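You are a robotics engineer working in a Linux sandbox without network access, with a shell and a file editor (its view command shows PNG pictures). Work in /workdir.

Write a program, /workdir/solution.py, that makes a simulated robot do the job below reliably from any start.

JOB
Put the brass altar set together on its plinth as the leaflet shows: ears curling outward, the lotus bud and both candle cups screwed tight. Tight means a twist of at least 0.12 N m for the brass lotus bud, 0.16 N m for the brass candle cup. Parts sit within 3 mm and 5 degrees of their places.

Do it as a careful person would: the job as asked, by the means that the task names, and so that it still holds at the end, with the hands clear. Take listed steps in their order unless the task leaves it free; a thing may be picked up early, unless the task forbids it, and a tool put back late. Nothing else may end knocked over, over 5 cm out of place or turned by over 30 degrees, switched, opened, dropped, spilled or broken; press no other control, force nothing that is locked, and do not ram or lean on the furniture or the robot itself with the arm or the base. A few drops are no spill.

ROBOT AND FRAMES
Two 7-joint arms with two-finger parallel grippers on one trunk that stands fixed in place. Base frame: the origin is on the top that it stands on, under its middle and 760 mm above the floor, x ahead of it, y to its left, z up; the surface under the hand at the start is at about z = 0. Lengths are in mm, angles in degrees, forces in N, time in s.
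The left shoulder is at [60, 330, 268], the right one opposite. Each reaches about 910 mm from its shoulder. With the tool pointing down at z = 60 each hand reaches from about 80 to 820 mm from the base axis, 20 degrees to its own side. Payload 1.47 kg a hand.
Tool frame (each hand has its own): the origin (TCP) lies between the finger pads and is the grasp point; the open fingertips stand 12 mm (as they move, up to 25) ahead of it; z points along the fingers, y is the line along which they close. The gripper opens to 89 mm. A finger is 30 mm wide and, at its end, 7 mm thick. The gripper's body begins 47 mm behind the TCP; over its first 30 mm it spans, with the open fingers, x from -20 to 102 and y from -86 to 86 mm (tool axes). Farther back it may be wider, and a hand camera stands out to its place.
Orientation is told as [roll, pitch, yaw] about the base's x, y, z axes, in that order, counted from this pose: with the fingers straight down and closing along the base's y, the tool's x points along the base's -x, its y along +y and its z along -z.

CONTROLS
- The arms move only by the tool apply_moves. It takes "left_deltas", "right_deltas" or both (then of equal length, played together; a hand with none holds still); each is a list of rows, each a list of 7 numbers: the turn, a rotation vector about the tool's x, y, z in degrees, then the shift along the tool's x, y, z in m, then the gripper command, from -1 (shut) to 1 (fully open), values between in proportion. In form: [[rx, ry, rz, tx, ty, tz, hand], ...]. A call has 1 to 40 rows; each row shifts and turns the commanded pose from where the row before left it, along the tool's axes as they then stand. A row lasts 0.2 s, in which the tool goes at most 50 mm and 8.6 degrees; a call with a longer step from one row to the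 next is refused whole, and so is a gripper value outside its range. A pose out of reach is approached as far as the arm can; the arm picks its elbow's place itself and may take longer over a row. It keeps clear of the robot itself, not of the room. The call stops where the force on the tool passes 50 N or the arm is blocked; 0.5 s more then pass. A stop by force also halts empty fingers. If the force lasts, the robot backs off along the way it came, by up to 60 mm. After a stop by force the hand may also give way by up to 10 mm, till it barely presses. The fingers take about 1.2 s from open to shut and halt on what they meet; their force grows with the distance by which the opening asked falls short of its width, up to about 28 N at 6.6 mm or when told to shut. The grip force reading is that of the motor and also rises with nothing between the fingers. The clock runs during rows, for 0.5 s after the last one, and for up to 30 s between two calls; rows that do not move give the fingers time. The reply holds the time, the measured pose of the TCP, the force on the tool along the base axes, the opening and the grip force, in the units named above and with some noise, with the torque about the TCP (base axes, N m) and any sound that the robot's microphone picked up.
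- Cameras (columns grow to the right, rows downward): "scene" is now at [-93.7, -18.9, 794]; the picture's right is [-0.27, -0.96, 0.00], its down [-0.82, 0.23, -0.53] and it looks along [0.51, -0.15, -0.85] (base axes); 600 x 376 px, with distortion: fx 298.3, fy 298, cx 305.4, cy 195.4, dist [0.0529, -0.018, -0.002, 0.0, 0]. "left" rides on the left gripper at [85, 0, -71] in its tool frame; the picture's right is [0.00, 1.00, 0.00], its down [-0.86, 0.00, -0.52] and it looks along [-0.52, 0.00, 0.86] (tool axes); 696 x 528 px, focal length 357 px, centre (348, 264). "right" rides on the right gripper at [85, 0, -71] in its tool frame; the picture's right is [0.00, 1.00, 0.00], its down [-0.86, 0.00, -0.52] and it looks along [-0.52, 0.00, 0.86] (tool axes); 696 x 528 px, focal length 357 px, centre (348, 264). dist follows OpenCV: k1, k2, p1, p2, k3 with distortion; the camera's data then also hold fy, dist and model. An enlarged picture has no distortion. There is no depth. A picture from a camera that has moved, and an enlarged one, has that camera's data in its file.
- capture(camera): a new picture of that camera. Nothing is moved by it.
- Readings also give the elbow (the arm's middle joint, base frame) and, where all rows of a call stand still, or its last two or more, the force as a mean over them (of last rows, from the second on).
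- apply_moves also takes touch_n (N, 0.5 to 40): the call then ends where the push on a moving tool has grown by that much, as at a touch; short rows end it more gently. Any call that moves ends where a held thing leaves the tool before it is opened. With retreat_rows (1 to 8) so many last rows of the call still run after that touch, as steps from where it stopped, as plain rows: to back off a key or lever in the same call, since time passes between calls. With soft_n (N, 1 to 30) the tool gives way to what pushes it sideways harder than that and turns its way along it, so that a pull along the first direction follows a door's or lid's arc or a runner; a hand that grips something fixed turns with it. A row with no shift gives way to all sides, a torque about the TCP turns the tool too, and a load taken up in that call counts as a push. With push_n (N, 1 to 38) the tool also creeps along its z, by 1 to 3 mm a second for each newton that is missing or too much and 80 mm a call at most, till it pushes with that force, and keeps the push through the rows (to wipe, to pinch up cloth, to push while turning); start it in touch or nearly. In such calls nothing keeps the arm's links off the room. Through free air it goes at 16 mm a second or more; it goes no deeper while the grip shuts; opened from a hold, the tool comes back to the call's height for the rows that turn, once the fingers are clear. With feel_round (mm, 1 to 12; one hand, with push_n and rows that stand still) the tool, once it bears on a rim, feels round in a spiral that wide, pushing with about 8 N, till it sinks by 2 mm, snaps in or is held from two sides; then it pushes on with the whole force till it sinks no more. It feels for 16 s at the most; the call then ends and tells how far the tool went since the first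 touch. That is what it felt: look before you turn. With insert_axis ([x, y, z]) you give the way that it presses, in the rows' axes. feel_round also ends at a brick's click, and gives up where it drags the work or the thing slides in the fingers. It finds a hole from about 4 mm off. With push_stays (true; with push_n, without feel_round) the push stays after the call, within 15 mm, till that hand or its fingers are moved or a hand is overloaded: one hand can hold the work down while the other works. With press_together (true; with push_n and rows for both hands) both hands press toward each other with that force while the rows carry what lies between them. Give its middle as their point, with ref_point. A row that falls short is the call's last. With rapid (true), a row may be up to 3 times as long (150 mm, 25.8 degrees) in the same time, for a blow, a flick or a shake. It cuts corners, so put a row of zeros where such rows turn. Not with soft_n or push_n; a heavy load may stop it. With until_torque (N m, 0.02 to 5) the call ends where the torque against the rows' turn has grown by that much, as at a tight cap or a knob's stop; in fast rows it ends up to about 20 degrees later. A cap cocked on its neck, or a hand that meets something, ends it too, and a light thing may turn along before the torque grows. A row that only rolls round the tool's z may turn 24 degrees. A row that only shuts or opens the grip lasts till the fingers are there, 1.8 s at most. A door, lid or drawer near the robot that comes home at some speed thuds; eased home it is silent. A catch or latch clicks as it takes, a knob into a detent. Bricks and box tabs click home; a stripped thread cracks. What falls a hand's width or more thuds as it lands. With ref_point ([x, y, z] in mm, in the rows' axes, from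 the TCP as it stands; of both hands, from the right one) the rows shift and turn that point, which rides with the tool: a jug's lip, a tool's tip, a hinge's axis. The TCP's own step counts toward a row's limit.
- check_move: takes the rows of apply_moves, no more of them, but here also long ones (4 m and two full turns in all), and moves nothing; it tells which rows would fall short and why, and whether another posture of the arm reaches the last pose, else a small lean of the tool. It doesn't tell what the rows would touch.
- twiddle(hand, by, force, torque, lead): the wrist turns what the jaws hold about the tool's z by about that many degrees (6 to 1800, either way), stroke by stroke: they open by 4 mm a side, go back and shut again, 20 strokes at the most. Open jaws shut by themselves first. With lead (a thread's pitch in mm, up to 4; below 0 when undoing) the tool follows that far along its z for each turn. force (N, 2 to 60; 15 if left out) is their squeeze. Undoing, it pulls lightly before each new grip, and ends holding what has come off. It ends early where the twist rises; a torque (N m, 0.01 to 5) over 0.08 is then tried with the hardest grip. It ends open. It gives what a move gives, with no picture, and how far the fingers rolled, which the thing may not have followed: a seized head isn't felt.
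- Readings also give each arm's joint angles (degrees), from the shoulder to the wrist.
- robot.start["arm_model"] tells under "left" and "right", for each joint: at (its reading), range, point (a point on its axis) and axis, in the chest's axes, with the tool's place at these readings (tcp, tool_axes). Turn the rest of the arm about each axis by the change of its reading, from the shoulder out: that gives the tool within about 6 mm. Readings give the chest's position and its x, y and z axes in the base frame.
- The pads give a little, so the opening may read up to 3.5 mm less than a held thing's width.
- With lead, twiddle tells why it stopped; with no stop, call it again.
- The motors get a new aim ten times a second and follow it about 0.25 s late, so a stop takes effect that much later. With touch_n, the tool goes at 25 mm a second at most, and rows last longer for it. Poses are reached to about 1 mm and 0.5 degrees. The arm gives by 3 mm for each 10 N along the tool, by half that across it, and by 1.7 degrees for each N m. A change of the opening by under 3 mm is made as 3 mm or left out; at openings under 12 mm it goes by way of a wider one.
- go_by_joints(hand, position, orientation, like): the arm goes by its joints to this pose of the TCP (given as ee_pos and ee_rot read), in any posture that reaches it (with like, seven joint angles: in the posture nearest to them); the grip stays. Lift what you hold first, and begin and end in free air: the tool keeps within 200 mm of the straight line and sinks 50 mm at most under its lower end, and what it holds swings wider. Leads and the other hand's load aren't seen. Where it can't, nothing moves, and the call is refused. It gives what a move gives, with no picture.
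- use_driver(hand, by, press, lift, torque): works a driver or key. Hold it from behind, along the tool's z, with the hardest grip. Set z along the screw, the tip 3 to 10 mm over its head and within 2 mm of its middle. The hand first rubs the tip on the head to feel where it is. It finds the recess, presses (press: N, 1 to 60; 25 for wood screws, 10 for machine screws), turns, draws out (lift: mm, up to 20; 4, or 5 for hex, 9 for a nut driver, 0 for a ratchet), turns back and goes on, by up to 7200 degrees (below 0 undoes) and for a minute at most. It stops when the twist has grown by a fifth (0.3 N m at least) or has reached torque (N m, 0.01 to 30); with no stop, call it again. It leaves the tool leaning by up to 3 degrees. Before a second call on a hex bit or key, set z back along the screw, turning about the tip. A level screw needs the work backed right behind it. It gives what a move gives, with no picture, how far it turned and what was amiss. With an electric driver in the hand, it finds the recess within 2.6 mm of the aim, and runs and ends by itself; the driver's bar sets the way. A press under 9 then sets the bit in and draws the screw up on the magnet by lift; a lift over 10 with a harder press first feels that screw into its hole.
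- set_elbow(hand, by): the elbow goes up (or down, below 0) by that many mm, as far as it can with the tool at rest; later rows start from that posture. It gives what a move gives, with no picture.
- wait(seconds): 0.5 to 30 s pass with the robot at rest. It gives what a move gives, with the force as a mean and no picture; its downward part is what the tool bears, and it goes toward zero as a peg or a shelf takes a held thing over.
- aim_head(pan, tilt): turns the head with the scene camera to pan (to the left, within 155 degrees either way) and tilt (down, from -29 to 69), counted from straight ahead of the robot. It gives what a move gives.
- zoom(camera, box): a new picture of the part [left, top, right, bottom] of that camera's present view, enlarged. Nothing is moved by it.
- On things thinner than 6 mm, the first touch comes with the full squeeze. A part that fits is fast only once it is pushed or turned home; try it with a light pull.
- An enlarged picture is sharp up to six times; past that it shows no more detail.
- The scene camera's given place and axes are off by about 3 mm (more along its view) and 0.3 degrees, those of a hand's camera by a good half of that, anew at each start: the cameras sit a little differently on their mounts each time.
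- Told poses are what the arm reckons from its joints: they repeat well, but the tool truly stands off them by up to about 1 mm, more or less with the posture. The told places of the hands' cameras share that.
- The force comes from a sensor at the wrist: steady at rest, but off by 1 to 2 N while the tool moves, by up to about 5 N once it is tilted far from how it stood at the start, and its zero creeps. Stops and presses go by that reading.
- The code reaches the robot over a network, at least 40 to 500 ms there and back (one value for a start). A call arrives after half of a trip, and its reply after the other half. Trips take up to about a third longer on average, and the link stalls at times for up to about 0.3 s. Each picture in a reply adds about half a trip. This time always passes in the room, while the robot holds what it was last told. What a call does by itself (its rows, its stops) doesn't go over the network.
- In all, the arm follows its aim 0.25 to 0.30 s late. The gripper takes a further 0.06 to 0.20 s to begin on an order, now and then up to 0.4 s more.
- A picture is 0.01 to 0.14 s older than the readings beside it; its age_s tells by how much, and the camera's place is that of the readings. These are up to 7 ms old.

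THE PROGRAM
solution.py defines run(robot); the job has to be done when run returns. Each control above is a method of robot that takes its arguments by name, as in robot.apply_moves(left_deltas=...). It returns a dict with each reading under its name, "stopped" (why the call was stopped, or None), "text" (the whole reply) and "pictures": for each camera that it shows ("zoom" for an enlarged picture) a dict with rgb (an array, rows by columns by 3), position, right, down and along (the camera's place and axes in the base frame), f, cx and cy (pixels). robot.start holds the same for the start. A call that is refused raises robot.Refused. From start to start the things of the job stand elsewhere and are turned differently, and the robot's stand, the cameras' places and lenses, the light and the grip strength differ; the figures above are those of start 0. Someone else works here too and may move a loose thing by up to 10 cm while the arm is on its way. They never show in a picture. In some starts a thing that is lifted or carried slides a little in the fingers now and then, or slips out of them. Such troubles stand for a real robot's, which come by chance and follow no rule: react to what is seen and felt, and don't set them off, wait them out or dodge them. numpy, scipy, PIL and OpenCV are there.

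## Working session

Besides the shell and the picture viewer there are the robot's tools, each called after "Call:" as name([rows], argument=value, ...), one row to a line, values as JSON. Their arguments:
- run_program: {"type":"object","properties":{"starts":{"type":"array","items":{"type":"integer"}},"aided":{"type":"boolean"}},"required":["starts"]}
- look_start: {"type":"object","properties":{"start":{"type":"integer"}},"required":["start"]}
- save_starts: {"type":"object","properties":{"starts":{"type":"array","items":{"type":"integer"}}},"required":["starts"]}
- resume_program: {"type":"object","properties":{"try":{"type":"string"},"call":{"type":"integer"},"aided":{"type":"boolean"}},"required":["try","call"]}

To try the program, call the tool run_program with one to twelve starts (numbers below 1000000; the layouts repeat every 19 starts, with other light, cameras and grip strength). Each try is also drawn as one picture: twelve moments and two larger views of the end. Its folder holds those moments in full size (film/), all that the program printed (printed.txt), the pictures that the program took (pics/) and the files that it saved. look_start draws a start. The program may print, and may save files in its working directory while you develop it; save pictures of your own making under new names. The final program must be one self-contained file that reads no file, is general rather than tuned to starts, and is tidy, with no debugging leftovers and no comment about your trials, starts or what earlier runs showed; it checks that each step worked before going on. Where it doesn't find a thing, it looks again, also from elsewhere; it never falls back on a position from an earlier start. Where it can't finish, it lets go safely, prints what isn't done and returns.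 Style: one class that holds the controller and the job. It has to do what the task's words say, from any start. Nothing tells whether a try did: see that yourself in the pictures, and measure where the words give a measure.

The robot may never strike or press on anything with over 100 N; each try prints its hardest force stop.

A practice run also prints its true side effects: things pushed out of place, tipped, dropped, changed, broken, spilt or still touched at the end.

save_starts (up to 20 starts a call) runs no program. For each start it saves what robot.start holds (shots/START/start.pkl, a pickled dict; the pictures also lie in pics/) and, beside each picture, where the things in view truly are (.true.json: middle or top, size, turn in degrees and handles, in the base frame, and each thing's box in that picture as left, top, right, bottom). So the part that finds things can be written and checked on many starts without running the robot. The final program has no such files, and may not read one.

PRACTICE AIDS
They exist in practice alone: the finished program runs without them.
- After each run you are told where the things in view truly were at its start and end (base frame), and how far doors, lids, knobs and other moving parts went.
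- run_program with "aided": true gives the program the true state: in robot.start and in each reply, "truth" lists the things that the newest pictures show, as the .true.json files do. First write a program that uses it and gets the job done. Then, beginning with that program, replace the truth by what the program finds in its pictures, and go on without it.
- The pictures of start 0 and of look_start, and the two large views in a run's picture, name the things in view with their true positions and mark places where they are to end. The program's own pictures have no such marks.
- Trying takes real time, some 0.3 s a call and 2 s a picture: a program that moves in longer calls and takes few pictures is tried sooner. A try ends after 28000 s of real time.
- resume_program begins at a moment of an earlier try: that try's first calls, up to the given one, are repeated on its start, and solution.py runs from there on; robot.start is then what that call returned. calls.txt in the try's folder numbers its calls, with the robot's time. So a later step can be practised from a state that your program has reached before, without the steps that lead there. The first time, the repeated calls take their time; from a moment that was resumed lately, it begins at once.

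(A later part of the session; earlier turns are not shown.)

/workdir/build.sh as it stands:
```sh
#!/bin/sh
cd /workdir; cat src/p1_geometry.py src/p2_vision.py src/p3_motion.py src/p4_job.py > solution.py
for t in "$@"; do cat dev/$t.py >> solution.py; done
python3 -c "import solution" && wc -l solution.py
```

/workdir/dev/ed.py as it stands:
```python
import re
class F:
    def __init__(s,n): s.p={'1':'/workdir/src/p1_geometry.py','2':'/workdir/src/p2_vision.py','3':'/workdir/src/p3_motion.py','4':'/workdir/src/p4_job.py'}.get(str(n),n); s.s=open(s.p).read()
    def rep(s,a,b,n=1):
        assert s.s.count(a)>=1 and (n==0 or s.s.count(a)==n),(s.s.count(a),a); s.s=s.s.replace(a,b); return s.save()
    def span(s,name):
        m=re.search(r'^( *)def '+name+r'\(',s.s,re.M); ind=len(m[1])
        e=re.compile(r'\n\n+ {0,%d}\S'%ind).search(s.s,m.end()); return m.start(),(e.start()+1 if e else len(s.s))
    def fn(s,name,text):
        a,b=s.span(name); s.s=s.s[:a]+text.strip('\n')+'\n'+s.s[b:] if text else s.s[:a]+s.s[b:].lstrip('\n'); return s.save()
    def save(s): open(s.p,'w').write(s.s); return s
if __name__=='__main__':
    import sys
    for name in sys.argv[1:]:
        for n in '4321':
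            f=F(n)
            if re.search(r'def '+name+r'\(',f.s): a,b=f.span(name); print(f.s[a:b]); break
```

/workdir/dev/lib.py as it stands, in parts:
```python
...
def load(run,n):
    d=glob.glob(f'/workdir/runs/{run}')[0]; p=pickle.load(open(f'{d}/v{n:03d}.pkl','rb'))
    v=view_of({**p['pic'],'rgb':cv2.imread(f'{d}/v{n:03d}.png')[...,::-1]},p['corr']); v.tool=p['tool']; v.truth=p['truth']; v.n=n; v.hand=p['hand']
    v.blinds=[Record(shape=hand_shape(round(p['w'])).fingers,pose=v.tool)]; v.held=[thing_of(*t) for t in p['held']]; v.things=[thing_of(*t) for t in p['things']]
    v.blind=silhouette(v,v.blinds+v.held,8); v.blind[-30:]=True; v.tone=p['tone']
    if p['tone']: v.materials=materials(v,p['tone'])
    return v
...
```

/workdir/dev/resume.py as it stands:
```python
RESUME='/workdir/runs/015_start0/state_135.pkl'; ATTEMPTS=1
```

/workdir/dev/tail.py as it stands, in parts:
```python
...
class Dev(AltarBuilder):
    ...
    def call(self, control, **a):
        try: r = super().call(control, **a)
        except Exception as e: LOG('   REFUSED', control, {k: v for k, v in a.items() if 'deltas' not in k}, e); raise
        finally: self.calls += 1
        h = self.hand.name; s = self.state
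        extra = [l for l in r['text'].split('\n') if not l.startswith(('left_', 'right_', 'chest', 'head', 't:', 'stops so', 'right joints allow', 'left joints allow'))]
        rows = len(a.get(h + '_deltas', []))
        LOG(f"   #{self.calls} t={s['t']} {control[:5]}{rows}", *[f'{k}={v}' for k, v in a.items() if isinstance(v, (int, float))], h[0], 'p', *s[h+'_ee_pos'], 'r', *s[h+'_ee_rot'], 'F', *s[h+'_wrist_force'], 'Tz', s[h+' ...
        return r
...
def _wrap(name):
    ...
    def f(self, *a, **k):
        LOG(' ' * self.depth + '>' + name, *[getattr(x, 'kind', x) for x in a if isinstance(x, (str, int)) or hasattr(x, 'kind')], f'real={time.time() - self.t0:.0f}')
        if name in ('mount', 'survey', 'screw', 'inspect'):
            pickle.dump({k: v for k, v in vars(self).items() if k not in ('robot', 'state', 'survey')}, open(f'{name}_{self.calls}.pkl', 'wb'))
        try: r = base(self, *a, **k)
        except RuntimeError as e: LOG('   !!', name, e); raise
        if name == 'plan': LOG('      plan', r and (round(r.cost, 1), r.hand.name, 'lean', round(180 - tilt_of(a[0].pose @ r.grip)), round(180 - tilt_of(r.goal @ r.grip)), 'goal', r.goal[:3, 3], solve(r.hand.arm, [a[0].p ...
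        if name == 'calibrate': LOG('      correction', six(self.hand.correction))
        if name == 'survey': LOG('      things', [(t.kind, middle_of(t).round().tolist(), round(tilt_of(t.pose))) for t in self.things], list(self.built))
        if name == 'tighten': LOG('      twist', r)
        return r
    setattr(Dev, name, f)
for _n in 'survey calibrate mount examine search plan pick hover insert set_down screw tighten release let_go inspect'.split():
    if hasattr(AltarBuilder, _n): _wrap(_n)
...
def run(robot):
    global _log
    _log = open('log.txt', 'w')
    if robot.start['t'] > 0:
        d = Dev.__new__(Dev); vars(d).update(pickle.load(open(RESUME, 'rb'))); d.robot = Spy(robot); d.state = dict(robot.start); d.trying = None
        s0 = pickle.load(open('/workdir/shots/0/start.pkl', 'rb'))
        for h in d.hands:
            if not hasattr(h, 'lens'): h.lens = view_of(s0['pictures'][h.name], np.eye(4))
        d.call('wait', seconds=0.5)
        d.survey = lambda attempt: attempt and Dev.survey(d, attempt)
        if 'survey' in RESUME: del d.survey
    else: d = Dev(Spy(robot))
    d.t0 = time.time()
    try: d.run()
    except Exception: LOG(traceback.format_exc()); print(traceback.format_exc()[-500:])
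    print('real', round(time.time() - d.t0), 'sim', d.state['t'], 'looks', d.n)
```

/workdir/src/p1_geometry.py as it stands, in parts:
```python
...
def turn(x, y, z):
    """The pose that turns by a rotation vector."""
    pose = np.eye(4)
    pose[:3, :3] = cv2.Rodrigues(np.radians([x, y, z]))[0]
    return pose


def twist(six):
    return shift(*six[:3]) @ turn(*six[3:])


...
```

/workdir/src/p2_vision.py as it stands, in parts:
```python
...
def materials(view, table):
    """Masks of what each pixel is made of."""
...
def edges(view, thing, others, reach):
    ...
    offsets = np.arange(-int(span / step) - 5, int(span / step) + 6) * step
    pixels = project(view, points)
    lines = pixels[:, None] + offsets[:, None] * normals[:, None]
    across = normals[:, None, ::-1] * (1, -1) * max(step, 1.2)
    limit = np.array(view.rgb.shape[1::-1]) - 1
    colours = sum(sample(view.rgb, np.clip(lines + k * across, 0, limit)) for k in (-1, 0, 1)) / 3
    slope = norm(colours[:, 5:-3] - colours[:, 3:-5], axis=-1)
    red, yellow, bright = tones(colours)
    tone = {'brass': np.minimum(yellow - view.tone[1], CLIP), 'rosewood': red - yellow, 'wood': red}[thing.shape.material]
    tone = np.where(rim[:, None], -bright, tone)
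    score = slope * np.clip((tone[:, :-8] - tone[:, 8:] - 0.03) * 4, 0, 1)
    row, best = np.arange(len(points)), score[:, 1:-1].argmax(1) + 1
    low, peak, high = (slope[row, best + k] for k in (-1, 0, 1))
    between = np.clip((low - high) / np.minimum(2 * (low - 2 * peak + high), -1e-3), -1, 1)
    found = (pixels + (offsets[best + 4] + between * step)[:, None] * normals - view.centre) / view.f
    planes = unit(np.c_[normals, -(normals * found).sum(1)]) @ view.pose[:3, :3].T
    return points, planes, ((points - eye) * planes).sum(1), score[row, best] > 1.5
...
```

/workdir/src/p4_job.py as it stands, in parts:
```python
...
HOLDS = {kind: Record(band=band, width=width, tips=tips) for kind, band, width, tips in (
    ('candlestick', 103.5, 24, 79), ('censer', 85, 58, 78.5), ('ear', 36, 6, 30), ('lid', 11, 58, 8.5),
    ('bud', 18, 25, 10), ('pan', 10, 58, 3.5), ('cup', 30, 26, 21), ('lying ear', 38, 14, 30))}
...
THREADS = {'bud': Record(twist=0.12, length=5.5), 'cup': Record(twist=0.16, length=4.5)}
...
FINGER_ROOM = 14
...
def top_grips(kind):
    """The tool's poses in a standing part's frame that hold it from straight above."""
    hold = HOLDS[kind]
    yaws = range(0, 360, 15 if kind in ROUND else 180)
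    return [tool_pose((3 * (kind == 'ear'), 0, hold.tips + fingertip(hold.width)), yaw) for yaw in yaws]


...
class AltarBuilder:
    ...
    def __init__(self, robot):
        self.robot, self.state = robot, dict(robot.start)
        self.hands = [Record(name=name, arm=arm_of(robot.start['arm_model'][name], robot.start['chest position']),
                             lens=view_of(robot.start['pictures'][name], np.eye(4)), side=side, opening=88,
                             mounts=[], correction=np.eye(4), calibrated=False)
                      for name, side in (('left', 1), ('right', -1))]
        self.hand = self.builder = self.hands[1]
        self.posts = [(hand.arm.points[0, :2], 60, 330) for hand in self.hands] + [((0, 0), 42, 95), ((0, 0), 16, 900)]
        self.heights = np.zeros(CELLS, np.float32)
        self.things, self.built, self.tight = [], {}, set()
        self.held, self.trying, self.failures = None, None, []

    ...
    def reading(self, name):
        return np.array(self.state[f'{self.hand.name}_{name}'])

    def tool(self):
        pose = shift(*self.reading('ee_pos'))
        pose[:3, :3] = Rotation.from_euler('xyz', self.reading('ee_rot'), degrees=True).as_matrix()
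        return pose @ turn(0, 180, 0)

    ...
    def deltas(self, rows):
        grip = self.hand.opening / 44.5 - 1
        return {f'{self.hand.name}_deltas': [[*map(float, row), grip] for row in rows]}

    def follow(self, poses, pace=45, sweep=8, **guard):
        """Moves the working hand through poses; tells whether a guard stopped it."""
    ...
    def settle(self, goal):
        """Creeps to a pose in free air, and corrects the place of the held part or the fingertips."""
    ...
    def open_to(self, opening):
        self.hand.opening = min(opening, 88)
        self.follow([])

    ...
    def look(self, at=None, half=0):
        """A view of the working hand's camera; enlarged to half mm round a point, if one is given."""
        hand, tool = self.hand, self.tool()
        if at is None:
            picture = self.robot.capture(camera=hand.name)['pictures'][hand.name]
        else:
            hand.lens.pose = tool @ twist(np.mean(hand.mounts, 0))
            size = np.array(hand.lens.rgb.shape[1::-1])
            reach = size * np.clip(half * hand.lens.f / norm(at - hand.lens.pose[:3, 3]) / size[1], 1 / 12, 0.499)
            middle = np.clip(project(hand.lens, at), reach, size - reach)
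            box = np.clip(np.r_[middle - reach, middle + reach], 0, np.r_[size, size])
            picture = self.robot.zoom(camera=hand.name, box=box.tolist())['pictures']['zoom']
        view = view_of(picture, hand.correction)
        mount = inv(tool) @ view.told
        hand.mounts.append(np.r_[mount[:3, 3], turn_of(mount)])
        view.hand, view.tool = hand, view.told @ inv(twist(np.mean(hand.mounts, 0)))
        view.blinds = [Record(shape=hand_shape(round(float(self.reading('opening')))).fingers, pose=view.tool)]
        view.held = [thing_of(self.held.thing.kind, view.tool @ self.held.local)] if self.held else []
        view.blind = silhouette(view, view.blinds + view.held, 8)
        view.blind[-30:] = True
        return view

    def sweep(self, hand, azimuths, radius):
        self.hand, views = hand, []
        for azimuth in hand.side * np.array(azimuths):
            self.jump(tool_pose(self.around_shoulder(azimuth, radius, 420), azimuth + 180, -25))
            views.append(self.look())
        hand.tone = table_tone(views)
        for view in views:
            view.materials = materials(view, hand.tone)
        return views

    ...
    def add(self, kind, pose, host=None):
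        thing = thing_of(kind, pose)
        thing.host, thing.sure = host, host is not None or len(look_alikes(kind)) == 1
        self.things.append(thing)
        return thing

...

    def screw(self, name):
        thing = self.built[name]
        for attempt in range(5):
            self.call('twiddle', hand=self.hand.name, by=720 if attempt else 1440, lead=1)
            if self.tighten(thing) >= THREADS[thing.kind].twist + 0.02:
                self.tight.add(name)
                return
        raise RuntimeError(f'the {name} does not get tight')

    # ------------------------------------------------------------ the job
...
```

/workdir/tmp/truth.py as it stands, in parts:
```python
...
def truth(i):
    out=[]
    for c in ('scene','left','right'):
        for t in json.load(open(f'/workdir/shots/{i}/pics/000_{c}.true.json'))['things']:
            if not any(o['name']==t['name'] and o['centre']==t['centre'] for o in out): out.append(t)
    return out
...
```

```bash
cd /workdir/dev; python3 - <<'E'
from ed import *
F(2).rep("""    tone = {'brass': np.minimum(yellow - view.tone[1], CLIP), 'rosewood'""","""    yellow = np.minimum(yellow - view.tone[1], 1 if thing.kind == 'ear' else 0.5)  # no edges within the brass
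    tone = {'brass': yellow, 'rosewood'""")
F(4).rep("mounts=[], correction","mounts=[], tone=None, correction")
F(4).rep("        view.hand, view.tool = hand, view.told @ inv(twist(np.mean(hand.mounts, 0)))","        view.hand, view.tone, view.tool = hand, hand.tone, view.told @ inv(twist(np.mean(hand.mounts, 0)))")
F(4).rep("""            view.materials = materials(view, hand.tone)""","""            view.tone, view.materials = hand.tone, materials(view, hand.tone)""")
from lib import *
v=load('016*',57)
for t in v.truth[:12]: print(t)
E
cd ../runs; for r in 008 009 010 011; do echo == $r; cut -c1-200 ${r}_start0/printed.txt | tail -n 32; done
```

```text
{'name': 'rosewood plinth', 'centre': [400.0, -108.0, 16.0], 'size': [330.0, 100.0, 32.0], 'yaw': -43.0, 'tilt': 0, 'foot_top_z': [0.0, 32.0]}
{'name': 'brass censer', 'centre': [400.0, -107.0, 72.0], 'size': [129.0, 92.0, 93.0], 'yaw': 137.0, 'tilt': 0, 'foot_top_z': [25.0, 118.0]}
{'name': 'brass ear', 'centre': [450.0, -153.0, 113.0], 'size': [37.0, 6.0, 76.0], 'yaw': -43.0, 'tilt': 0, 'foot_top_z': [75.0, 151.0]}
{'name': 'brass ear', 'centre': [351.0, -62.0, 113.0], 'size': [37.0, 6.0, 76.0], 'yaw': 138.0, 'tilt': 0, 'foot_top_z': [75.0, 151.0]}
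{'name': 'censer lid', 'centre': [400.0, -107.0, 134.0], 'size': [58.0, 58.0, 45.0], 'yaw': -171.0, 'tilt': 0, 'foot_top_z': [111.0, 156.0]}
{'name': 'brass drip pan', 'centre': [323.0, -274.0, 8.0], 'size': [59.0, 59.0, 15.0], 'yaw': 128.0, 'tilt': 0, 'foot_top_z': [0.0, 15.0]}
{'name': 'brass candlestick', 'centre': [312.0, -27.0, 87.0], 'size': [56.0, 56.0, 123.0], 'yaw': 115.0, 'tilt': 0, 'foot_top_z': [25.0, 148.0]}
{'name': 'brass drip pan', 'centre': [621.0, -409.0, 8.0], 'size': [59.0, 59.0, 15.0], 'yaw': -21.0, 'tilt': 0, 'foot_top_z': [0.0, 15.0]}
{'name': 'brass lotus bud', 'centre': [400.0, -107.0, 165.0], 'size': [25.0, 25.0, 39.0], 'yaw': -62.0, 'tilt': 0, 'foot_top_z': [145.0, 184.0]}
{'name': 'brass candle cup', 'centre': [299.0, -444.0, 13.0], 'size': [26.0, 26.0, 40.0], 'yaw': -12.0, 'tilt': 83, 'foot_top_z': [-6.0, 31.0]}
{'name': 'brass candle cup', 'centre': [535.0, -472.0, 13.0], 'size': [26.0, 26.0, 40.0], 'yaw': 45.0, 'tilt': 83, 'foot_top_z': [-2.0, 28.0]}
{'name': 'slotted block', 'centre': [216.0, 79.0, 11.0], 'size': [120.0, 50.0, 22.0], 'yaw': -60.0, 'tilt': 0, 'foot_top_z': [0.0, 22.0]}
== 008
[dz] t=354.8 r p=[500.4, -190.4, 269.4] r=[-0.5, 2.9, 165.1] F=[0.1, 0.0, 0.5] T=[0.0, 0.01, 0.0] w=44.5 g=0.0 q=[9, -5, 9, 116, 0, 66, 33] stop=None []
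{'stopped': None, 'text': 'right hand would fall short: row 2 (row 2: joint 7 at its end (1 is at the shoulder); short by 0.0 mm and 107.0 degrees; another posture of the arm reaches the last pose)', 
{'stopped': None, 'text': 'right hand would fall short: row 2 (row 2: the arm is stretched; short by 602.0 mm and 0.0 degrees; no clear posture reaches the last pose from here)', 'right hand would fal
[go] t=358.5 r p=[223.2, -115.0, 260.3] r=[-0.1, -0.1, 136.5] F=[0.2, 0.0, 0.5] T=[0.0, 0.04, 0.0] w=88.4 g=0.1 q=[20, -47, 25, 146, 18, 79, 77] stop=None []
[go] t=360.9 r p=[222.8, -115.8, 100.9] r=[0.0, -0.1, 136.5] F=[-0.1, -0.1, 0.6] T=[0.01, 0.0, -0.01] w=88.4 g=0.0 q=[21, -34, 36, 165, 27, 46, 76] stop=None []
[grip] t=363.1 r p=[222.8, -115.8, 101.1] r=[-0.1, -0.1, 136.5] F=[-0.1, -0.2, 0.7] T=[-0.01, -0.04, -0.02] w=58.0 g=27.8 q=[21, -34, 36, 165, 27, 46, 76] stop=None []
[dz] t=366.0 r p=[223.0, -116.0, 160.8] r=[-0.1, -0.1, 136.5] F=[0.3, -0.2, -4.9] T=[0.03, 0.06, 0.0] w=58.0 g=27.1 q=[21, -43, 31, 160, 24, 60, 76] stop=None []
[weigh] t=367.7 r p=[223.0, -116.0, 160.8] r=[-0.1, -0.1, 136.5] F=[0.5, -0.2, -4.9] T=[0.02, 0.07, 0.0] w=58.0 g=27.2 q=[21, -43, 31, 160, 24, 60, 76] stop=None []
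[go] t=370.7 r p=[399.5, -108.6, 160.2] r=[0.1, -0.1, 137.0] F=[0.1, -0.2, -4.9] T=[0.02, 0.03, 0.0] w=58.0 g=27.9 q=[3, -8, 30, 137, 5, 51, 72] stop=None []
[go] t=372.1 r p=[399.3, -109.7, 139.9] r=[0.2, -0.1, 137.0] F=[0.1, -0.1, -5.0] T=[0.01, 0.02, 0.01] w=58.0 g=27.3 q=[3, -6, 30, 138, 4, 47, 73] stop=None []
[touch] t=375.2 r p=[399.4, -109.3, 126.5] r=[0.1, -0.1, 137.0] F=[0.7, -0.4, -4.9] T=[0.05, 0.0, 0.01] w=58.0 g=27.8 q=[3, -4, 30, 139, 3, 45, 74] stop=stopped in row 9 (right hand): the force on the
   truth n_down [('od plinth', [400.0, -109.0, 16.0], -43.0, 0), ('censer', [399.0, -108.0, 72.0], 137.0, 0)]
[grip] t=377.3 r p=[399.4, -109.2, 126.6] r=[-0.1, 0.4, 137.0] F=[0.4, -0.3, 0.6] T=[0.04, 0.07, -0.01] w=79.6 g=0.0 q=[3, -4, 30, 139, 3, 44, 74] stop=None []
[dz] t=378.8 r p=[400.2, -109.4, 246.6] r=[-0.2, 0.4, 137.0] F=[0.4, 0.2, 0.6] T=[-0.03, 0.06, -0.01] w=79.6 g=0.0 q=[3, -15, 27, 128, 7, 66, 70] stop=None []
   truth n_done [('od plinth', [400.0, -109.0, 16.0], -43.0, 0), ('censer', [400.0, -108.0, 72.0], 137.0, 0)]
[go] t=381.3 r p=[512.0, -355.4, 249.2] r=[0.1, -0.2, 137.3] F=[0.3, 0.0, 0.5] T=[-0.01, 0.05, 0.0] w=79.6 g=0.1 q=[-10, -4, 7, 118, 1, 66, 39] stop=None []
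[go] t=384.4 r p=[510.6, -353.9, 29.7] r=[0.2, 0.0, 137.3] F=[0.3, 0.1, 0.5] T=[-0.02, 0.05, -0.01] w=79.6 g=0.1 q=[-9, 17, 6, 133, -4, 31, 42] stop=None []
[grip] t=386.6 r p=[510.4, -353.6, 29.8] r=[0.2, 0.0, 137.0] F=[0.1, -0.3, 0.8] T=[0.0, 0.07, -0.01] w=57.2 g=26.9 q=[-9, 17, 6, 133, -4, 31, 43] stop=None []
[dz] t=389.6 r p=[509.6, -354.9, 249.7] r=[0.1, -0.1, 137.0] F=[0.2, 0.1, -1.1] T=[-0.02, 0.05, 0.0] w=57.2 g=27.0 q=[-9, -4, 6, 118, 0, 66, 40] stop=None []
[weigh] t=391.4 r p=[509.8, -354.8, 249.5] r=[0.1, -0.1, 137.0] F=[0.3, 0.1, -1.1] T=[-0.02, 0.06, 0.0] w=57.2 g=27.0 q=[-9, -4, 6, 118, 0, 66, 40] stop=None []
[go] t=394.6 r p=[400.4, -109.0, 250.0] r=[0.1, -0.1, 137.0] F=[0.3, -0.1, -1.2] T=[0.0, 0.05, -0.01] w=57.2 g=27.2 q=[6, -14, 25, 127, 7, 66, 70] stop=None []
[go] t=396.8 r p=[400.0, -109.4, 155.6] r=[-0.3, 0.1, 137.0] F=[0.3, 0.1, -1.0] T=[-0.02, 0.05, -0.01] w=57.2 g=27.2 q=[6, -8, 27, 137, 5, 49, 72] stop=None []
[touch] t=399.9 r p=[400.0, -109.3, 140.9] r=[-0.2, 0.1, 137.0] F=[-0.1, 0.3, 1.1] T=[-0.03, 0.13, 0.01] w=57.2 g=26.9 q=[6, -6, 27, 138, 4, 47, 73] stop=stopped in row 10 (right hand): the force on t
   truth l_down [('od plinth', [400.0, -109.0, 16.0], -43.0, 0), ('censer', [401.0, -109.0, 72.0], 137.0, 0), (' lid', [401.0, -110.0, 134.0], 173.0, 0)]
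[grip] t=401.8 r p=[400.0, -109.3, 140.9] r=[-0.2, 0.1, 137.0] F=[0.3, 0.0, 0.6] T=[-0.02, 0.06, -0.01] w=80.5 g=0.1 q=[6, -6, 27, 138, 4, 47, 73] stop=None []
[dz] t=403.2 r p=[399.4, -109.9, 261.0] r=[-0.3, 0.1, 137.0] F=[0.5, -0.5, 0.2] T=[0.06, 0.09, 0.0] w=80.5 g=0.0 q=[6, -15, 25, 126, 7, 68, 70] stop=None []
   truth l_done [('od plinth', [400.0, -109.0, 16.0], -43.0, 0), ('censer', [401.0, -109.0, 72.0], 137.0, 0), (' lid', [401.0, -110.0, 134.0], 173.0, 0)]
[go] t=405.5 r p=[420.4, -268.7, 258.6] r=[0.1, -24.7, 116.2] F=[0.3, 0.3, 0.2] T=[-0.05, 0.05, 0.02] w=45.5 g=0.0 q=[-6, -12, 2, 126, 22, 81, 54] stop=None []
[go] t=408.2 r p=[419.2, -269.9, 58.0] r=[0.3, -24.9, 115.6] F=[0.2, 0.1, 0.0] T=[-0.03, 0.05, 0.01] w=45.5 g=0.1 q=[-4, 7, 3, 140, 29, 49, 41] stop=None []
[go] t=411.0 r p=[413.2, -256.9, 30.8] r=[0.0, -25.3, 116.2] F=[0.4, 0.3, 0.1] T=[-0.05, 0.07, 0.04] w=45.2 g=0.0 q=[-3, 11, 5, 142, 33, 44, 38] stop=None []
[grip] t=412.6 r p=[414.1, -257.4, 31.0] r=[0.0, -25.3, 116.1] F=[-0.1, 0.2, 0.4] T=[-0.04, 0.04, 0.01] w=24.8 g=28.3 q=[-3, 11, 4, 141, 32, 44, 38] stop=None []
[dz] t=415.1 r p=[413.1, -257.5, 151.5] r=[-0.3, -25.2, 116.2] F=[0.2, 0.2, -0.7] T=[-0.03, 0.03, 0.0] w=24.8 g=28.1 q=[-4, -6, 3, 138, 26, 63, 48] stop=None []
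== 009
[go] t=416.7 r p=[480.7, -380.2, 199.3] r=[-0.2, -25.2, 116.1] F=[0.3, 0.0, -1.0] T=[-0.01, 0.04, 0.01] w=24.8 g=28.0 q=[-12, 6, -5, 115, 19, 78, 40] stop=None []
Traceback (most recent call last):
  File "solution.py", line 104, in run
    b.jump(h,T+[0,0,200],tool(150,-65)); R2=tool(150,-65)
    ~~~~~~^^^^^^^^^^^^^^^^^^^^^^^^^^^^^
  File "solution.py", line 88, in jump
    s.up(s.r.go_by_joints(hand=h,position=list(map(float,p)),orientation=list(map(float,rpy_of(R))),like=list(map(float,q))));s.log(h,'jump')
         ~~~~~~~~~~~~~~~~^^^^^^^^^^^^^^^^^^^^^^^^^^^^^^^^^^^^^^^^^^^^^^^^^^^^^^^^^^^^^^^^^^^^^^^^^^^^^^^^^^^^^^^^^^^^^^^^^^^
Refused: it found no way there; nothing moved
== 010
[run] t=530.3 r p=[399.3, -109.5, 182.6] r=[0.3, 0.0, 16.1] F=[0.1, 0.6, 3.6] T=[-0.05, 0.1, 0.01] w=24.8 g=28.3 q=[119, 67, -109, 129, 61, 89, 150] stop=None ['stops so far: 1']
   truth b_run3 [('od plinth', [400.0, -109.0, 16.0], -43.0, 0), ('censer', [400.0, -109.0, 72.0], 136.0, 0), (' lid', [400.0, -109.0, 134.0], 174.0, 0), ('lotus bud', [400.0, -109.0, 167.0], 79.0, 0)
[grip] t=532.5 r p=[399.8, -109.9, 181.4] r=[0.3, 0.0, 16.6] F=[0.4, 0.3, 0.2] T=[-0.05, 0.07, -0.01] w=35.6 g=0.1 q=[119, 67, -108, 129, 61, 89, 150] stop=None ['stops so far: 1']
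[grip] t=538.0 r p=[399.4, -109.8, 181.3] r=[0.3, 0.4, -43.9] F=[0.6, 0.3, 0.4] T=[-0.05, 0.09, 0.0] w=24.8 g=28.3 q=[152, 18, -122, 134, 19, 56, -118] stop=None ['stops so far: 1']
[run] t=544.8 r p=[399.7, -109.9, 181.1] r=[0.2, 0.0, 15.7] F=[-0.2, 0.4, 5.6] T=[-0.02, 0.13, 0.02] w=24.8 g=28.0 q=[119, 67, -108, 129, 61, 89, 150] stop=None ['stops so far: 1']
   truth b_run4 [('od plinth', [400.0, -109.0, 16.0], -43.0, 0), ('censer', [400.0, -109.0, 72.0], 136.0, 0), (' lid', [400.0, -110.0, 134.0], 170.0, 0), ('lotus bud', [400.0, -110.0, 167.0], 139.0, 0
[grip] t=547.0 r p=[399.7, -109.9, 181.1] r=[0.2, 0.0, 15.5] F=[0.7, 0.0, 0.3] T=[-0.01, 0.11, 0.0] w=35.6 g=0.0 q=[119, 67, -108, 129, 61, 89, 151] stop=None ['stops so far: 1']
[grip] t=552.6 r p=[399.8, -110.3, 179.6] r=[0.3, 0.4, -43.3] F=[1.0, 0.8, 0.1] T=[-0.07, 0.11, -0.01] w=24.8 g=27.9 q=[154, 16, -124, 135, 17, 56, -117] stop=None ['stops so far: 1']
[run] t=560.3 r p=[399.4, -109.6, 179.2] r=[0.3, 0.0, 16.2] F=[-0.1, 0.8, 3.7] T=[-0.07, 0.09, 0.02] w=24.8 g=27.9 q=[119, 66, -108, 130, 61, 88, 150] stop=None ['stops so far: 1']
   truth b_run5 [('od plinth', [400.0, -109.0, 16.0], -43.0, 0), ('censer', [400.0, -109.0, 72.0], 136.0, 0), (' lid', [400.0, -109.0, 134.0], 168.0, 0), ('lotus bud', [400.0, -109.0, 166.0], -162.0, 
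[grip] t=562.1 r p=[399.5, -109.8, 177.9] r=[0.3, 0.0, 16.7] F=[0.7, 0.3, 0.3] T=[-0.06, 0.11, 0.0] w=35.6 g=0.0 q=[119, 66, -108, 130, 61, 88, 150] stop=None ['stops so far: 1']
[grip] t=567.5 r p=[399.7, -110.1, 178.0] r=[0.5, 0.1, -44.0] F=[0.3, 0.0, 0.4] T=[-0.01, 0.05, -0.01] w=24.8 g=28.2 q=[154, 17, -124, 135, 17, 55, -117] stop=None ['stops so far: 1']
[push8] t=570.0 r p=[400.0, -109.9, 178.0] r=[0.5, 0.1, -44.0] F=[-0.3, -0.5, 6.1] T=[-0.08, 0.12, -0.01] w=24.8 g=27.6 q=[154, 17, -123, 135, 17, 55, -117] stop=None ['stops so far: 1']
[turn8] t=572.0 r p=[400.3, -109.7, 177.9] r=[0.5, 0.2, -49.6] F=[-0.4, 0.0, 8.2] T=[-0.03, 0.23, 0.01] w=24.8 g=27.9 q=[152, 17, -122, 135, 18, 55, -112] stop=None ['stops so far: 1']
[turn8] t=574.0 r p=[400.4, -109.6, 177.9] r=[0.5, 0.2, -55.8] F=[-0.3, -0.3, 7.6] T=[0.0, 0.18, 0.02] w=24.8 g=28.0 q=[151, 18, -121, 135, 19, 56, -106] stop=None ['stops so far: 1']
[turn8] t=576.0 r p=[400.6, -109.6, 177.9] r=[0.4, 0.4, -61.7] F=[-0.1, -0.6, 8.2] T=[-0.06, 0.08, 0.02] w=24.8 g=28.0 q=[149, 19, -120, 135, 20, 56, -101] stop=None ['stops so far: 1']
   truth p8_2 [('od plinth', [400.0, -109.0, 16.0], -43.0, 0), ('censer', [400.0, -109.0, 72.0], 136.0, 0), (' lid', [401.0, -109.0, 134.0], 168.0, 0), ('lotus bud', [401.0, -109.0, 166.0], -179.0, 0)
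[push12] t=578.9 r p=[400.8, -109.5, 177.8] r=[0.3, 0.4, -61.7] F=[-1.6, -1.2, 10.9] T=[-0.05, 0.13, -0.01] w=24.8 g=27.8 q=[149, 18, -119, 135, 20, 56, -101] stop=None ['stops so far: 1']
[turn12] t=580.9 r p=[400.8, -109.4, 177.8] r=[0.5, 0.3, -67.5] F=[-1.8, -1.2, 12.9] T=[-0.07, 0.31, 0.01] w=24.8 g=27.1 q=[148, 19, -118, 135, 21, 56, -96] stop=None ['stops so far: 1']
[turn12] t=582.9 r p=[400.7, -109.3, 177.9] r=[0.4, 0.3, -73.7] F=[-1.0, -0.7, 10.9] T=[-0.06, 0.24, 0.01] w=24.8 g=28.0 q=[146, 20, -117, 135, 22, 56, -91] stop=None ['stops so far: 1']
[turn12] t=584.9 r p=[401.1, -109.0, 177.9] r=[0.2, 0.2, -79.9] F=[-2.5, -1.6, 13.0] T=[-0.07, 0.03, -0.01] w=24.8 g=27.7 q=[144, 21, -115, 134, 23, 57, -85] stop=None ['stops so far: 1']
   truth p12_2 [('od plinth', [400.0, -109.0, 16.0], -43.0, 0), ('censer', [401.0, -109.0, 72.0], 136.0, 0), (' lid', [401.0, -109.0, 134.0], 168.0, 0), ('lotus bud', [401.0, -109.0, 166.0], 162.0, 0)
[push15] t=587.8 r p=[401.5, -109.1, 177.9] r=[0.1, 0.2, -79.9] F=[-3.1, -2.0, 15.4] T=[-0.07, 0.15, 0.02] w=24.8 g=27.9 q=[144, 21, -115, 134, 23, 57, -85] stop=None ['stops so far: 1']
[turn15] t=589.8 r p=[401.4, -109.2, 177.8] r=[0.2, 0.4, -85.9] F=[-1.7, -2.0, 15.1] T=[-0.11, 0.14, 0.01] w=24.8 g=27.8 q=[143, 22, -114, 134, 24, 57, -80] stop=None ['stops so far: 1']
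[turn15] t=591.8 r p=[401.4, -109.2, 177.8] r=[0.2, 0.4, -91.8] F=[-1.3, -0.3, 14.4] T=[-0.06, 0.07, 0.01] w=24.8 g=28.2 q=[142, 23, -113, 134, 26, 58, -76] stop=None ['stops so far: 1']
[turn15] t=593.9 r p=[401.5, -109.1, 177.6] r=[0.2, 0.5, -97.8] F=[-0.3, -1.4, 14.3] T=[-0.13, 0.11, 0.01] w=24.8 g=27.8 q=[141, 24, -112, 134, 27, 58, -71] stop=None ['stops so far: 1']
   truth p15_2 [('od plinth', [401.0, -109.0, 16.0], -43.0, 0), ('censer', [401.0, -109.0, 72.0], 137.0, 0), (' lid', [401.0, -109.0, 134.0], 168.0, 0), ('lotus bud', [402.0, -109.0, 166.0], 145.0, 0)
[push18] t=596.8 r p=[401.6, -109.1, 177.6] r=[0.2, 0.6, -97.8] F=[-1.4, -0.7, 16.6] T=[-0.09, 0.22, 0.0] w=24.8 g=27.7 q=[141, 24, -112, 134, 27, 58, -71] stop=None ['stops so far: 1']
[turn18] t=598.8 r p=[401.7, -109.1, 177.4] r=[0.2, 0.5, -103.5] F=[-1.8, -0.5, 16.1] T=[0.04, 0.17, 0.03] w=24.8 g=28.0 q=[139, 25, -111, 134, 28, 59, -66] stop=None ['stops so far: 1']
[turn18] t=600.9 r p=[401.8, -108.9, 177.1] r=[0.3, 0.4, -109.6] F=[-3.0, -1.2, 18.8] T=[0.04, 0.25, 0.01] w=24.8 g=27.6 q=[138, 27, -110, 134, 30, 59, -61] stop=None ['stops so far: 1']
[turn18] t=602.9 r p=[401.8, -109.0, 176.9] r=[0.1, 0.6, -115.9] F=[-1.0, -0.9, 16.0] T=[-0.1, 0.17, 0.02] w=24.8 g=27.9 q=[137, 28, -110, 134, 31, 60, -56] stop=None ['stops so far: 1']
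   truth p18_2 [('od plinth', [401.0, -109.0, 16.0], -43.0, 0), ('censer', [401.0, -109.0, 72.0], 137.0, 0), (' lid', [402.0, -109.0, 134.0], 168.0, 0), ('lotus bud', [402.0, -109.0, 166.0], 127.0, 0)
== 011
[jump] t=610.9 r p=[400.9, -109.0, 279.9] r=[-0.3, 0.1, 137.0] F=[0.8, 0.1, 0.2] T=[-0.03, 0.13, -0.02] w=35.6 g=0.1 q=[32, -14, 1, 123, 0, 71, 76] stop=None ['stops so far: 1']
[go] t=612.7 r p=[399.3, -110.7, 180.7] r=[0.3, -0.1, 137.1] F=[0.8, 0.0, 0.1] T=[-0.01, 0.14, -0.01] w=35.6 g=0.1 q=[31, -9, 1, 135, 0, 54, 76] stop=None ['stops so far: 1']
[grip] t=613.8 r p=[399.3, -110.5, 180.8] r=[0.3, 0.0, 137.1] F=[0.8, 0.3, 0.2] T=[-0.06, 0.13, 0.0] w=35.6 g=0.1 q=[31, -9, 1, 135, 0, 54, 76] stop=None ['stops so far: 1']
[grip] t=619.0 r p=[399.4, -110.4, 181.1] r=[-0.1, 0.2, 2.8] F=[0.4, 0.5, 0.2] T=[0.02, 0.08, 0.01] w=24.8 g=27.8 q=[45, -9, -12, 135, -2, 54, -148] stop=None ['stops so far: 1']
[run] t=625.9 r p=[400.0, -110.4, 180.9] r=[0.1, 0.2, 62.7] F=[1.3, -1.6, 0.8] T=[-0.06, 0.14, 0.02] w=24.8 g=28.1 q=[23, -9, 9, 135, 2, 54, 149] stop=None ['stops so far: 1']
   truth b_run0 [('od plinth', [401.0, -109.0, 16.0], -43.0, 0), ('censer', [401.0, -109.0, 72.0], 137.0, 0), (' lid', [400.0, -108.0, 134.0], 151.0, 1), ('lotus bud', [401.0, -107.0, 165.0], -172.0, 
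[grip] t=627.7 r p=[399.9, -110.5, 180.8] r=[0.1, 0.1, 62.7] F=[0.8, -0.1, 0.1] T=[0.0, 0.13, 0.0] w=35.6 g=0.1 q=[23, -9, 9, 135, 2, 54, 149] stop=None ['stops so far: 1']
[grip] t=633.8 r p=[399.7, -110.9, 180.9] r=[-0.2, 0.2, 1.4] F=[1.0, 1.6, 0.0] T=[-0.01, 0.15, 0.0] w=24.8 g=27.3 q=[46, -9, -13, 135, -3, 54, -146] stop=None ['stops so far: 1']
[run] t=641.4 r p=[399.5, -111.3, 180.2] r=[0.2, 0.4, 61.4] F=[0.9, -0.6, 0.4] T=[0.06, 0.16, 0.0] w=24.5 g=27.8 q=[24, -9, 8, 135, 2, 55, 150] stop=None ['stops so far: 1']
   truth b_run1 [('od plinth', [401.0, -109.0, 16.0], -43.0, 0), ('censer', [400.0, -109.0, 72.0], 136.0, 0), (' lid', [400.0, -110.0, 134.0], -131.0, 0), ('lotus bud', [400.0, -110.0, 165.0], -105.0,
[grip] t=643.2 r p=[399.5, -111.3, 180.7] r=[0.3, 0.4, 61.5] F=[0.6, -0.1, 0.1] T=[0.01, 0.11, 0.0] w=36.0 g=0.2 q=[24, -9, 8, 135, 2, 55, 150] stop=None ['stops so far: 1']
[grip] t=648.7 r p=[399.5, -111.0, 180.4] r=[-0.2, -0.2, -98.6] F=[1.6, 0.5, 0.3] T=[0.01, 0.09, 0.01] w=24.8 g=27.6 q=[36, -9, -3, 135, -1, 54, -48] stop=None ['stops so far: 1']
[push8] t=651.1 r p=[399.6, -110.9, 180.3] r=[-0.1, -0.1, -98.6] F=[-0.1, -1.0, 7.1] T=[-0.02, 0.15, 0.03] w=24.8 g=27.4 q=[36, -9, -3, 135, -1, 54, -48] stop=None ['stops so far: 1']
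[turn8] t=653.1 r p=[400.6, -110.0, 180.1] r=[0.0, 0.2, -104.3] F=[0.6, 0.8, 7.5] T=[-0.1, 0.05, 0.07] w=24.8 g=27.9 q=[36, -9, -3, 135, 0, 54, -42] stop=None ['stops so far: 1']
[turn8] t=655.2 r p=[401.0, -109.9, 180.0] r=[0.0, 0.1, -110.5] F=[-0.3, -0.7, 8.6] T=[-0.01, 0.04, 0.06] w=24.8 g=28.1 q=[35, -9, -2, 135, 0, 54, -36] stop=None ['stops so far: 1']
[turn8] t=657.2 r p=[400.9, -109.8, 179.9] r=[0.0, 0.0, -116.5] F=[0.3, 0.6, 7.8] T=[0.09, 0.2, 0.08] w=24.8 g=28.0 q=[35, -9, -2, 135, 0, 54, -30] stop=None ['stops so far: 1']
   truth p8_2 [('od plinth', [401.0, -109.0, 16.0], -43.0, 0), ('censer', [401.0, -109.0, 72.0], 136.0, 0), (' lid', [401.0, -108.0, 134.0], -148.0, 0), ('lotus bud', [401.0, -108.0, 165.0], -123.0, 0
[push12] t=660.0 r p=[401.0, -109.8, 179.9] r=[0.1, 0.0, -116.6] F=[-1.0, -0.5, 11.7] T=[0.06, 0.25, 0.04] w=24.8 g=27.6 q=[35, -9, -2, 135, 0, 54, -30] stop=None ['stops so far: 1']
[turn12] t=662.2 r p=[401.1, -109.5, 179.9] r=[0.2, 0.2, -122.3] F=[0.8, -0.2, 11.0] T=[0.03, 0.22, 0.11] w=24.8 g=27.9 q=[34, -9, -1, 135, 0, 54, -24] stop=None ['stops so far: 1']
[turn12] t=664.3 r p=[401.2, -109.2, 179.8] r=[0.0, 0.2, -128.1] F=[0.3, -0.5, 11.3] T=[0.0, 0.13, 0.12] w=24.8 g=28.2 q=[34, -9, -1, 135, 0, 54, -19] stop=None ['stops so far: 1']
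[turn12] t=666.3 r p=[401.3, -109.3, 179.7] r=[0.0, 0.0, -133.9] F=[-2.2, -0.8, 13.8] T=[-0.01, 0.12, 0.18] w=24.8 g=28.4 q=[33, -9, 0, 135, 0, 54, -13] stop=None ['stops so far: 1']
   truth p12_2 [('od plinth', [401.0, -109.0, 16.0], -43.0, 0), ('censer', [401.0, -109.0, 72.0], 136.0, 0), (' lid', [401.0, -108.0, 134.0], -161.0, 0), ('lotus bud', [401.0, -108.0, 165.0], -139.0, 
[push15] t=669.1 r p=[401.4, -109.2, 179.7] r=[-0.1, 0.0, -134.0] F=[-3.0, -1.2, 15.8] T=[-0.05, 0.17, 0.14] w=24.8 g=28.0 q=[33, -9, 0, 135, 0, 54, -13] stop=None ['stops so far: 1']
[turn15] t=671.1 r p=[401.1, -109.4, 179.3] r=[-0.1, 0.2, -140.2] F=[-2.4, -1.4, 13.5] T=[-0.05, 0.14, 0.17] w=24.8 g=27.8 q=[33, -9, 0, 135, 0, 54, -7] stop=None ['stops so far: 1']
[turn15] t=673.3 r p=[401.1, -109.3, 179.0] r=[0.1, 0.4, -146.4] F=[-1.4, -1.7, 14.6] T=[0.05, 0.1, 0.19] w=24.8 g=28.1 q=[32, -9, 0, 135, 0, 53, -1] stop=None ['stops so far: 1']
[turn15] t=675.4 r p=[401.4, -109.2, 178.3] r=[0.0, 0.3, -152.2] F=[-1.2, -1.3, 14.8] T=[-0.08, 0.09, 0.17] w=24.8 g=27.6 q=[32, -9, 1, 135, 0, 53, 5] stop=None ['stops so far: 1']
   truth p15_2 [('od plinth', [401.0, -109.0, 16.0], -43.0, 0), ('censer', [401.0, -109.0, 72.0], 136.0, 0), (' lid', [401.0, -108.0, 134.0], -171.0, 0), ('lotus bud', [401.0, -108.0, 165.0], -154.0, 
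[push18] t=678.2 r p=[401.5, -109.1, 178.2] r=[0.0, 0.3, -152.3] F=[-2.9, -2.3, 18.6] T=[-0.09, 0.14, 0.13] w=24.8 g=27.7 q=[32, -9, 1, 135, 0, 53, 5] stop=None ['stops so far: 1']
[turn18] t=680.2 r p=[401.5, -109.2, 177.2] r=[0.0, 0.4, -158.0] F=[-0.8, -0.4, 15.7] T=[0.02, 0.13, 0.19] w=24.8 g=28.2 q=[32, -9, 1, 135, 0, 53, 11] stop=None ['stops so far: 1']
[turn18] t=682.2 r p=[402.1, -108.9, 175.6] r=[-0.2, 0.3, -164.4] F=[-0.9, -0.6, 16.1] T=[0.0, 0.16, 0.1] w=24.5 g=28.1 q=[31, -8, 2, 135, 0, 53, 17] stop=None ['stops so far: 1']
[turn18] t=684.2 r p=[402.1, -109.1, 174.2] r=[-0.2, 0.7, -170.2] F=[-1.3, -0.3, 16.0] T=[-0.03, 0.09, 0.19] w=23.9 g=28.3 q=[30, -8, 2, 136, 0, 52, 23] stop=None ['stops so far: 1']
   truth p18_2 [('od plinth', [401.0, -109.0, 16.0], -43.0, 0), ('censer', [401.0, -109.0, 72.0], 136.0, 0), (' lid', [401.0, -108.0, 134.0], -172.0, 0), ('lotus bud', [401.0, -108.0, 165.0], -156.0, 
```

```bash
cd /workdir/dev; python3 - <<'E'
from ed import *
f=F(4)
f.fn('tighten','''
    def stroke(self, thing):
        """Turns a part on its stud, pressing it down so that its base cannot spin; gives the twist it took."""
        width = HOLDS[thing.kind].width
        self.open_to(width + FINGER_ROOM)
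        back = -145 - self.reading('joint angles')[6]
        self.follow([self.tool() @ turn(0, 0, back * share) for share in (1 / 3, 2 / 3, 1)], sweep=23)
        grips = [thing.pose @ grip for grip in top_grips(thing.kind)]
        self.settle(max(grips, key=lambda grip: grip[:3, 0] @ self.tool()[:3, 0]))
        self.open_to(0)
        if abs(self.reading('opening') - width) > 3:
            raise RuntimeError(f'the fingers missed the {thing.kind}')
        squeeze, zero, twists = float(self.reading('grasp_force')), self.reading('wrist_torque')[2], []
        for share in 0.33, *np.linspace(0.4, 0.62, 8):
            rows = [[0, 0, 2, 0, 0, 0]] * 4 if twists else [[0] * 6] + [[0, 0, 23, 0, 0, 0]] * 10
            self.call('apply_moves', **self.deltas(rows), push_n=share * squeeze)
            twists.append(self.reading('wrist_torque')[2] - zero)
            if max(twists) < 0.04:
                break
        self.call('apply_moves', **self.deltas([[0] * 6] * 4), push_n=1)
        self.open_to(width + FINGER_ROOM)
        return np.mean(sorted(twists)[-3:])
''')
f.fn('screw','''
    def screw(self, name):
        thing = self.built[name]
        for _ in range(18):
            if self.stroke(thing) >= THREADS[thing.kind].twist + 0.03:
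                self.tight.add(name)
                return
        raise RuntimeError(f'the {name} does not get tight')
''')
t=F('/workdir/dev/tail.py')
t.rep("if name == 'tighten'","if name == 'stroke'").rep("screw tighten release","screw stroke return_to")
t.rep("        if 'survey' in RESUME: del d.survey\n","        if 'survey' in RESUME: del d.survey\n        if 'screw' in RESUME: d.open_to(39)\n")
t.rep("'w', s[h+'_opening'], 'q'","'w', s[h+'_opening'], 'g', round(s[h+'_grasp_force']), 'q'")
E
cd ..; cat > solution.py <<'E'
def run(robot):
    r = robot.apply_moves(right_deltas=[[0,0,0,0,0,0,-1]]*10, left_deltas=[[0,0,0,0,0,0,-1]]*10)
    print(r['right_grasp_force'], r['left_grasp_force'], r['right_opening'])
E
grep -h -o "g=[0-9.]*" runs/012_*/printed.txt runs/013_*/printed.txt | sort | uniq -c | sort -k2 -t= -n | tail -n 20 | tr '\n' ' '; for d in runs/012_* runs/013_*; do echo $d $(grep -h -o " g=[0-9.]*" $d/printed.txt | sort -t= -k2 -n | tail -n 1); done
```

```text
     62 g=0.0      62 g=0.1      11 g=0.2       1 g=15.4       1 g=15.7       1 g=15.8       1 g=16.1       3 g=27.3       4 g=27.4       1 g=27.5       6 g=27.6       4 g=27.7       2 g=27.8       5 g=27.9       6 g=28.0       3 g=28.1       4 g=28.2       2 g=28.3       1 g=28.4       2 g=28.5 runs/012_start19 g=28.4
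runs/012_start21 g=28.5
runs/012_start22 g=28.3
runs/012_start23 g=28.1
runs/012_start24 g=28.0
runs/012_start25 g=28.0
runs/012_start26 g=28.3
runs/012_start27 g=28.2
runs/012_start28 g=28.5
runs/013_start29
runs/013_start30
runs/013_start32
runs/013_start34
runs/013_start37
runs/013_start39
runs/013_start43
runs/013_start44
```

```bash
cd /workdir/dev; python3 - <<'E'
from ed import *
f=F(4)
f.rep('''        squeeze, zero, twists = float(self.reading('grasp_force')), self.reading('wrist_torque')[2], []
        for share in 0.33, *np.linspace(0.4, 0.62, 8):
''','''        height, zero, twists = self.tool()[2, 3], self.reading('wrist_torque')[2], []
        for push in 8, *range(10, 19):
''').rep("push_n=share * squeeze","push_n=push").rep("if max(twists) < 0.04:","if max(twists) < 0.04 or self.tool()[2, 3] < height - 4:  # still loose, or the fingers slide")
E
cd ..; echo "RESUME='/workdir/runs/016_start0/screw_248.pkl'; ATTEMPTS=1" > dev/resume.py; ./build.sh tail resume; sed -n 246,250p runs/016_start0/calls.txt
```

```text
1506 solution.py
246 493.8 s apply_moves
247 495.3 s apply_moves
248 496.8 s apply_moves
249 561.5 s twiddle
250 563.1 s apply_moves
```

Call:
resume_program(try="016_start0", call=248, aided=true)

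```text
start 0: the program ran to its end; ended at 1261 s after 387 calls; force stops 0; side effects: none; picture: runs/017_start0/film.png
truly, at the start (base frame, mm): rosewood plinth middle [400.0, -109.0, 16.0], turned -43.0 degrees; brass censer middle [223.0, -115.0, 47.0], turned 137.0 degrees; brass ear middle [202.0, 104.0, 44.0], turned -60.0 degrees; brass ear middle [235.0, 48.0, 44.0], turned -60.0 degrees; censer lid middle [511.0, -354.0, 23.0], turned 173.0 degrees; brass drip pan middle [323.0, -274.0, 8.0], turned 128.0 degrees; brass candlestick middle [395.0, -435.0, 62.0], turned 143.0 degrees; brass drip pan middle [621.0, -409.0, 8.0], turned -21.0 degrees; brass lotus bud middle [411.0, -250.0, 13.0], turned 116.0 degrees; brass candle cup middle [302.0, -445.0, 13.0], turned -12.0 degrees; brass candle cup middle [535.0, -472.0, 13.0], turned 45.0 degrees; altar set leaflet middle [552.0, 87.0, 133.0], turned -42.0 degrees; blue plug middle [624.0, -513.0, 7.0], turned -43.0 degrees; slotted block middle [217.0, 79.0, 11.0], turned -60.0 degrees; yellow plug middle [653.0, -540.0, 7.0], turned -43.0 degrees
truly, at the end (base frame, mm): rosewood plinth middle [401.0, -108.0, 16.0], turned -43.0 degrees; brass censer middle [401.0, -108.0, 72.0], turned 136.0 degrees; brass ear middle [449.0, -155.0, 113.0], turned -45.0 degrees; brass ear middle [353.0, -61.0, 113.0], turned 136.0 degrees; censer lid middle [402.0, -108.0, 134.0], turned -141.0 degrees; brass candlestick middle [489.0, -190.0, 87.0], turned -113.0 degrees; brass drip pan middle [489.0, -190.0, 137.0], turned 140.0 degrees; brass candlestick middle [313.0, -26.0, 87.0], turned -102.0 degrees; brass drip pan middle [312.0, -26.0, 137.0], turned -177.0 degrees;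 brass lotus bud middle [402.0, -108.0, 165.0], turned -42.0 degrees; brass candle cup middle [313.0, -26.0, 155.0], turned -147.0 degrees; brass candle cup middle [489.0, -190.0, 155.0], turned -95.0 degrees
Trouble: the bud is not in its place.
Not done: bud.
real 1163 sim 1260.4 looks 83
```

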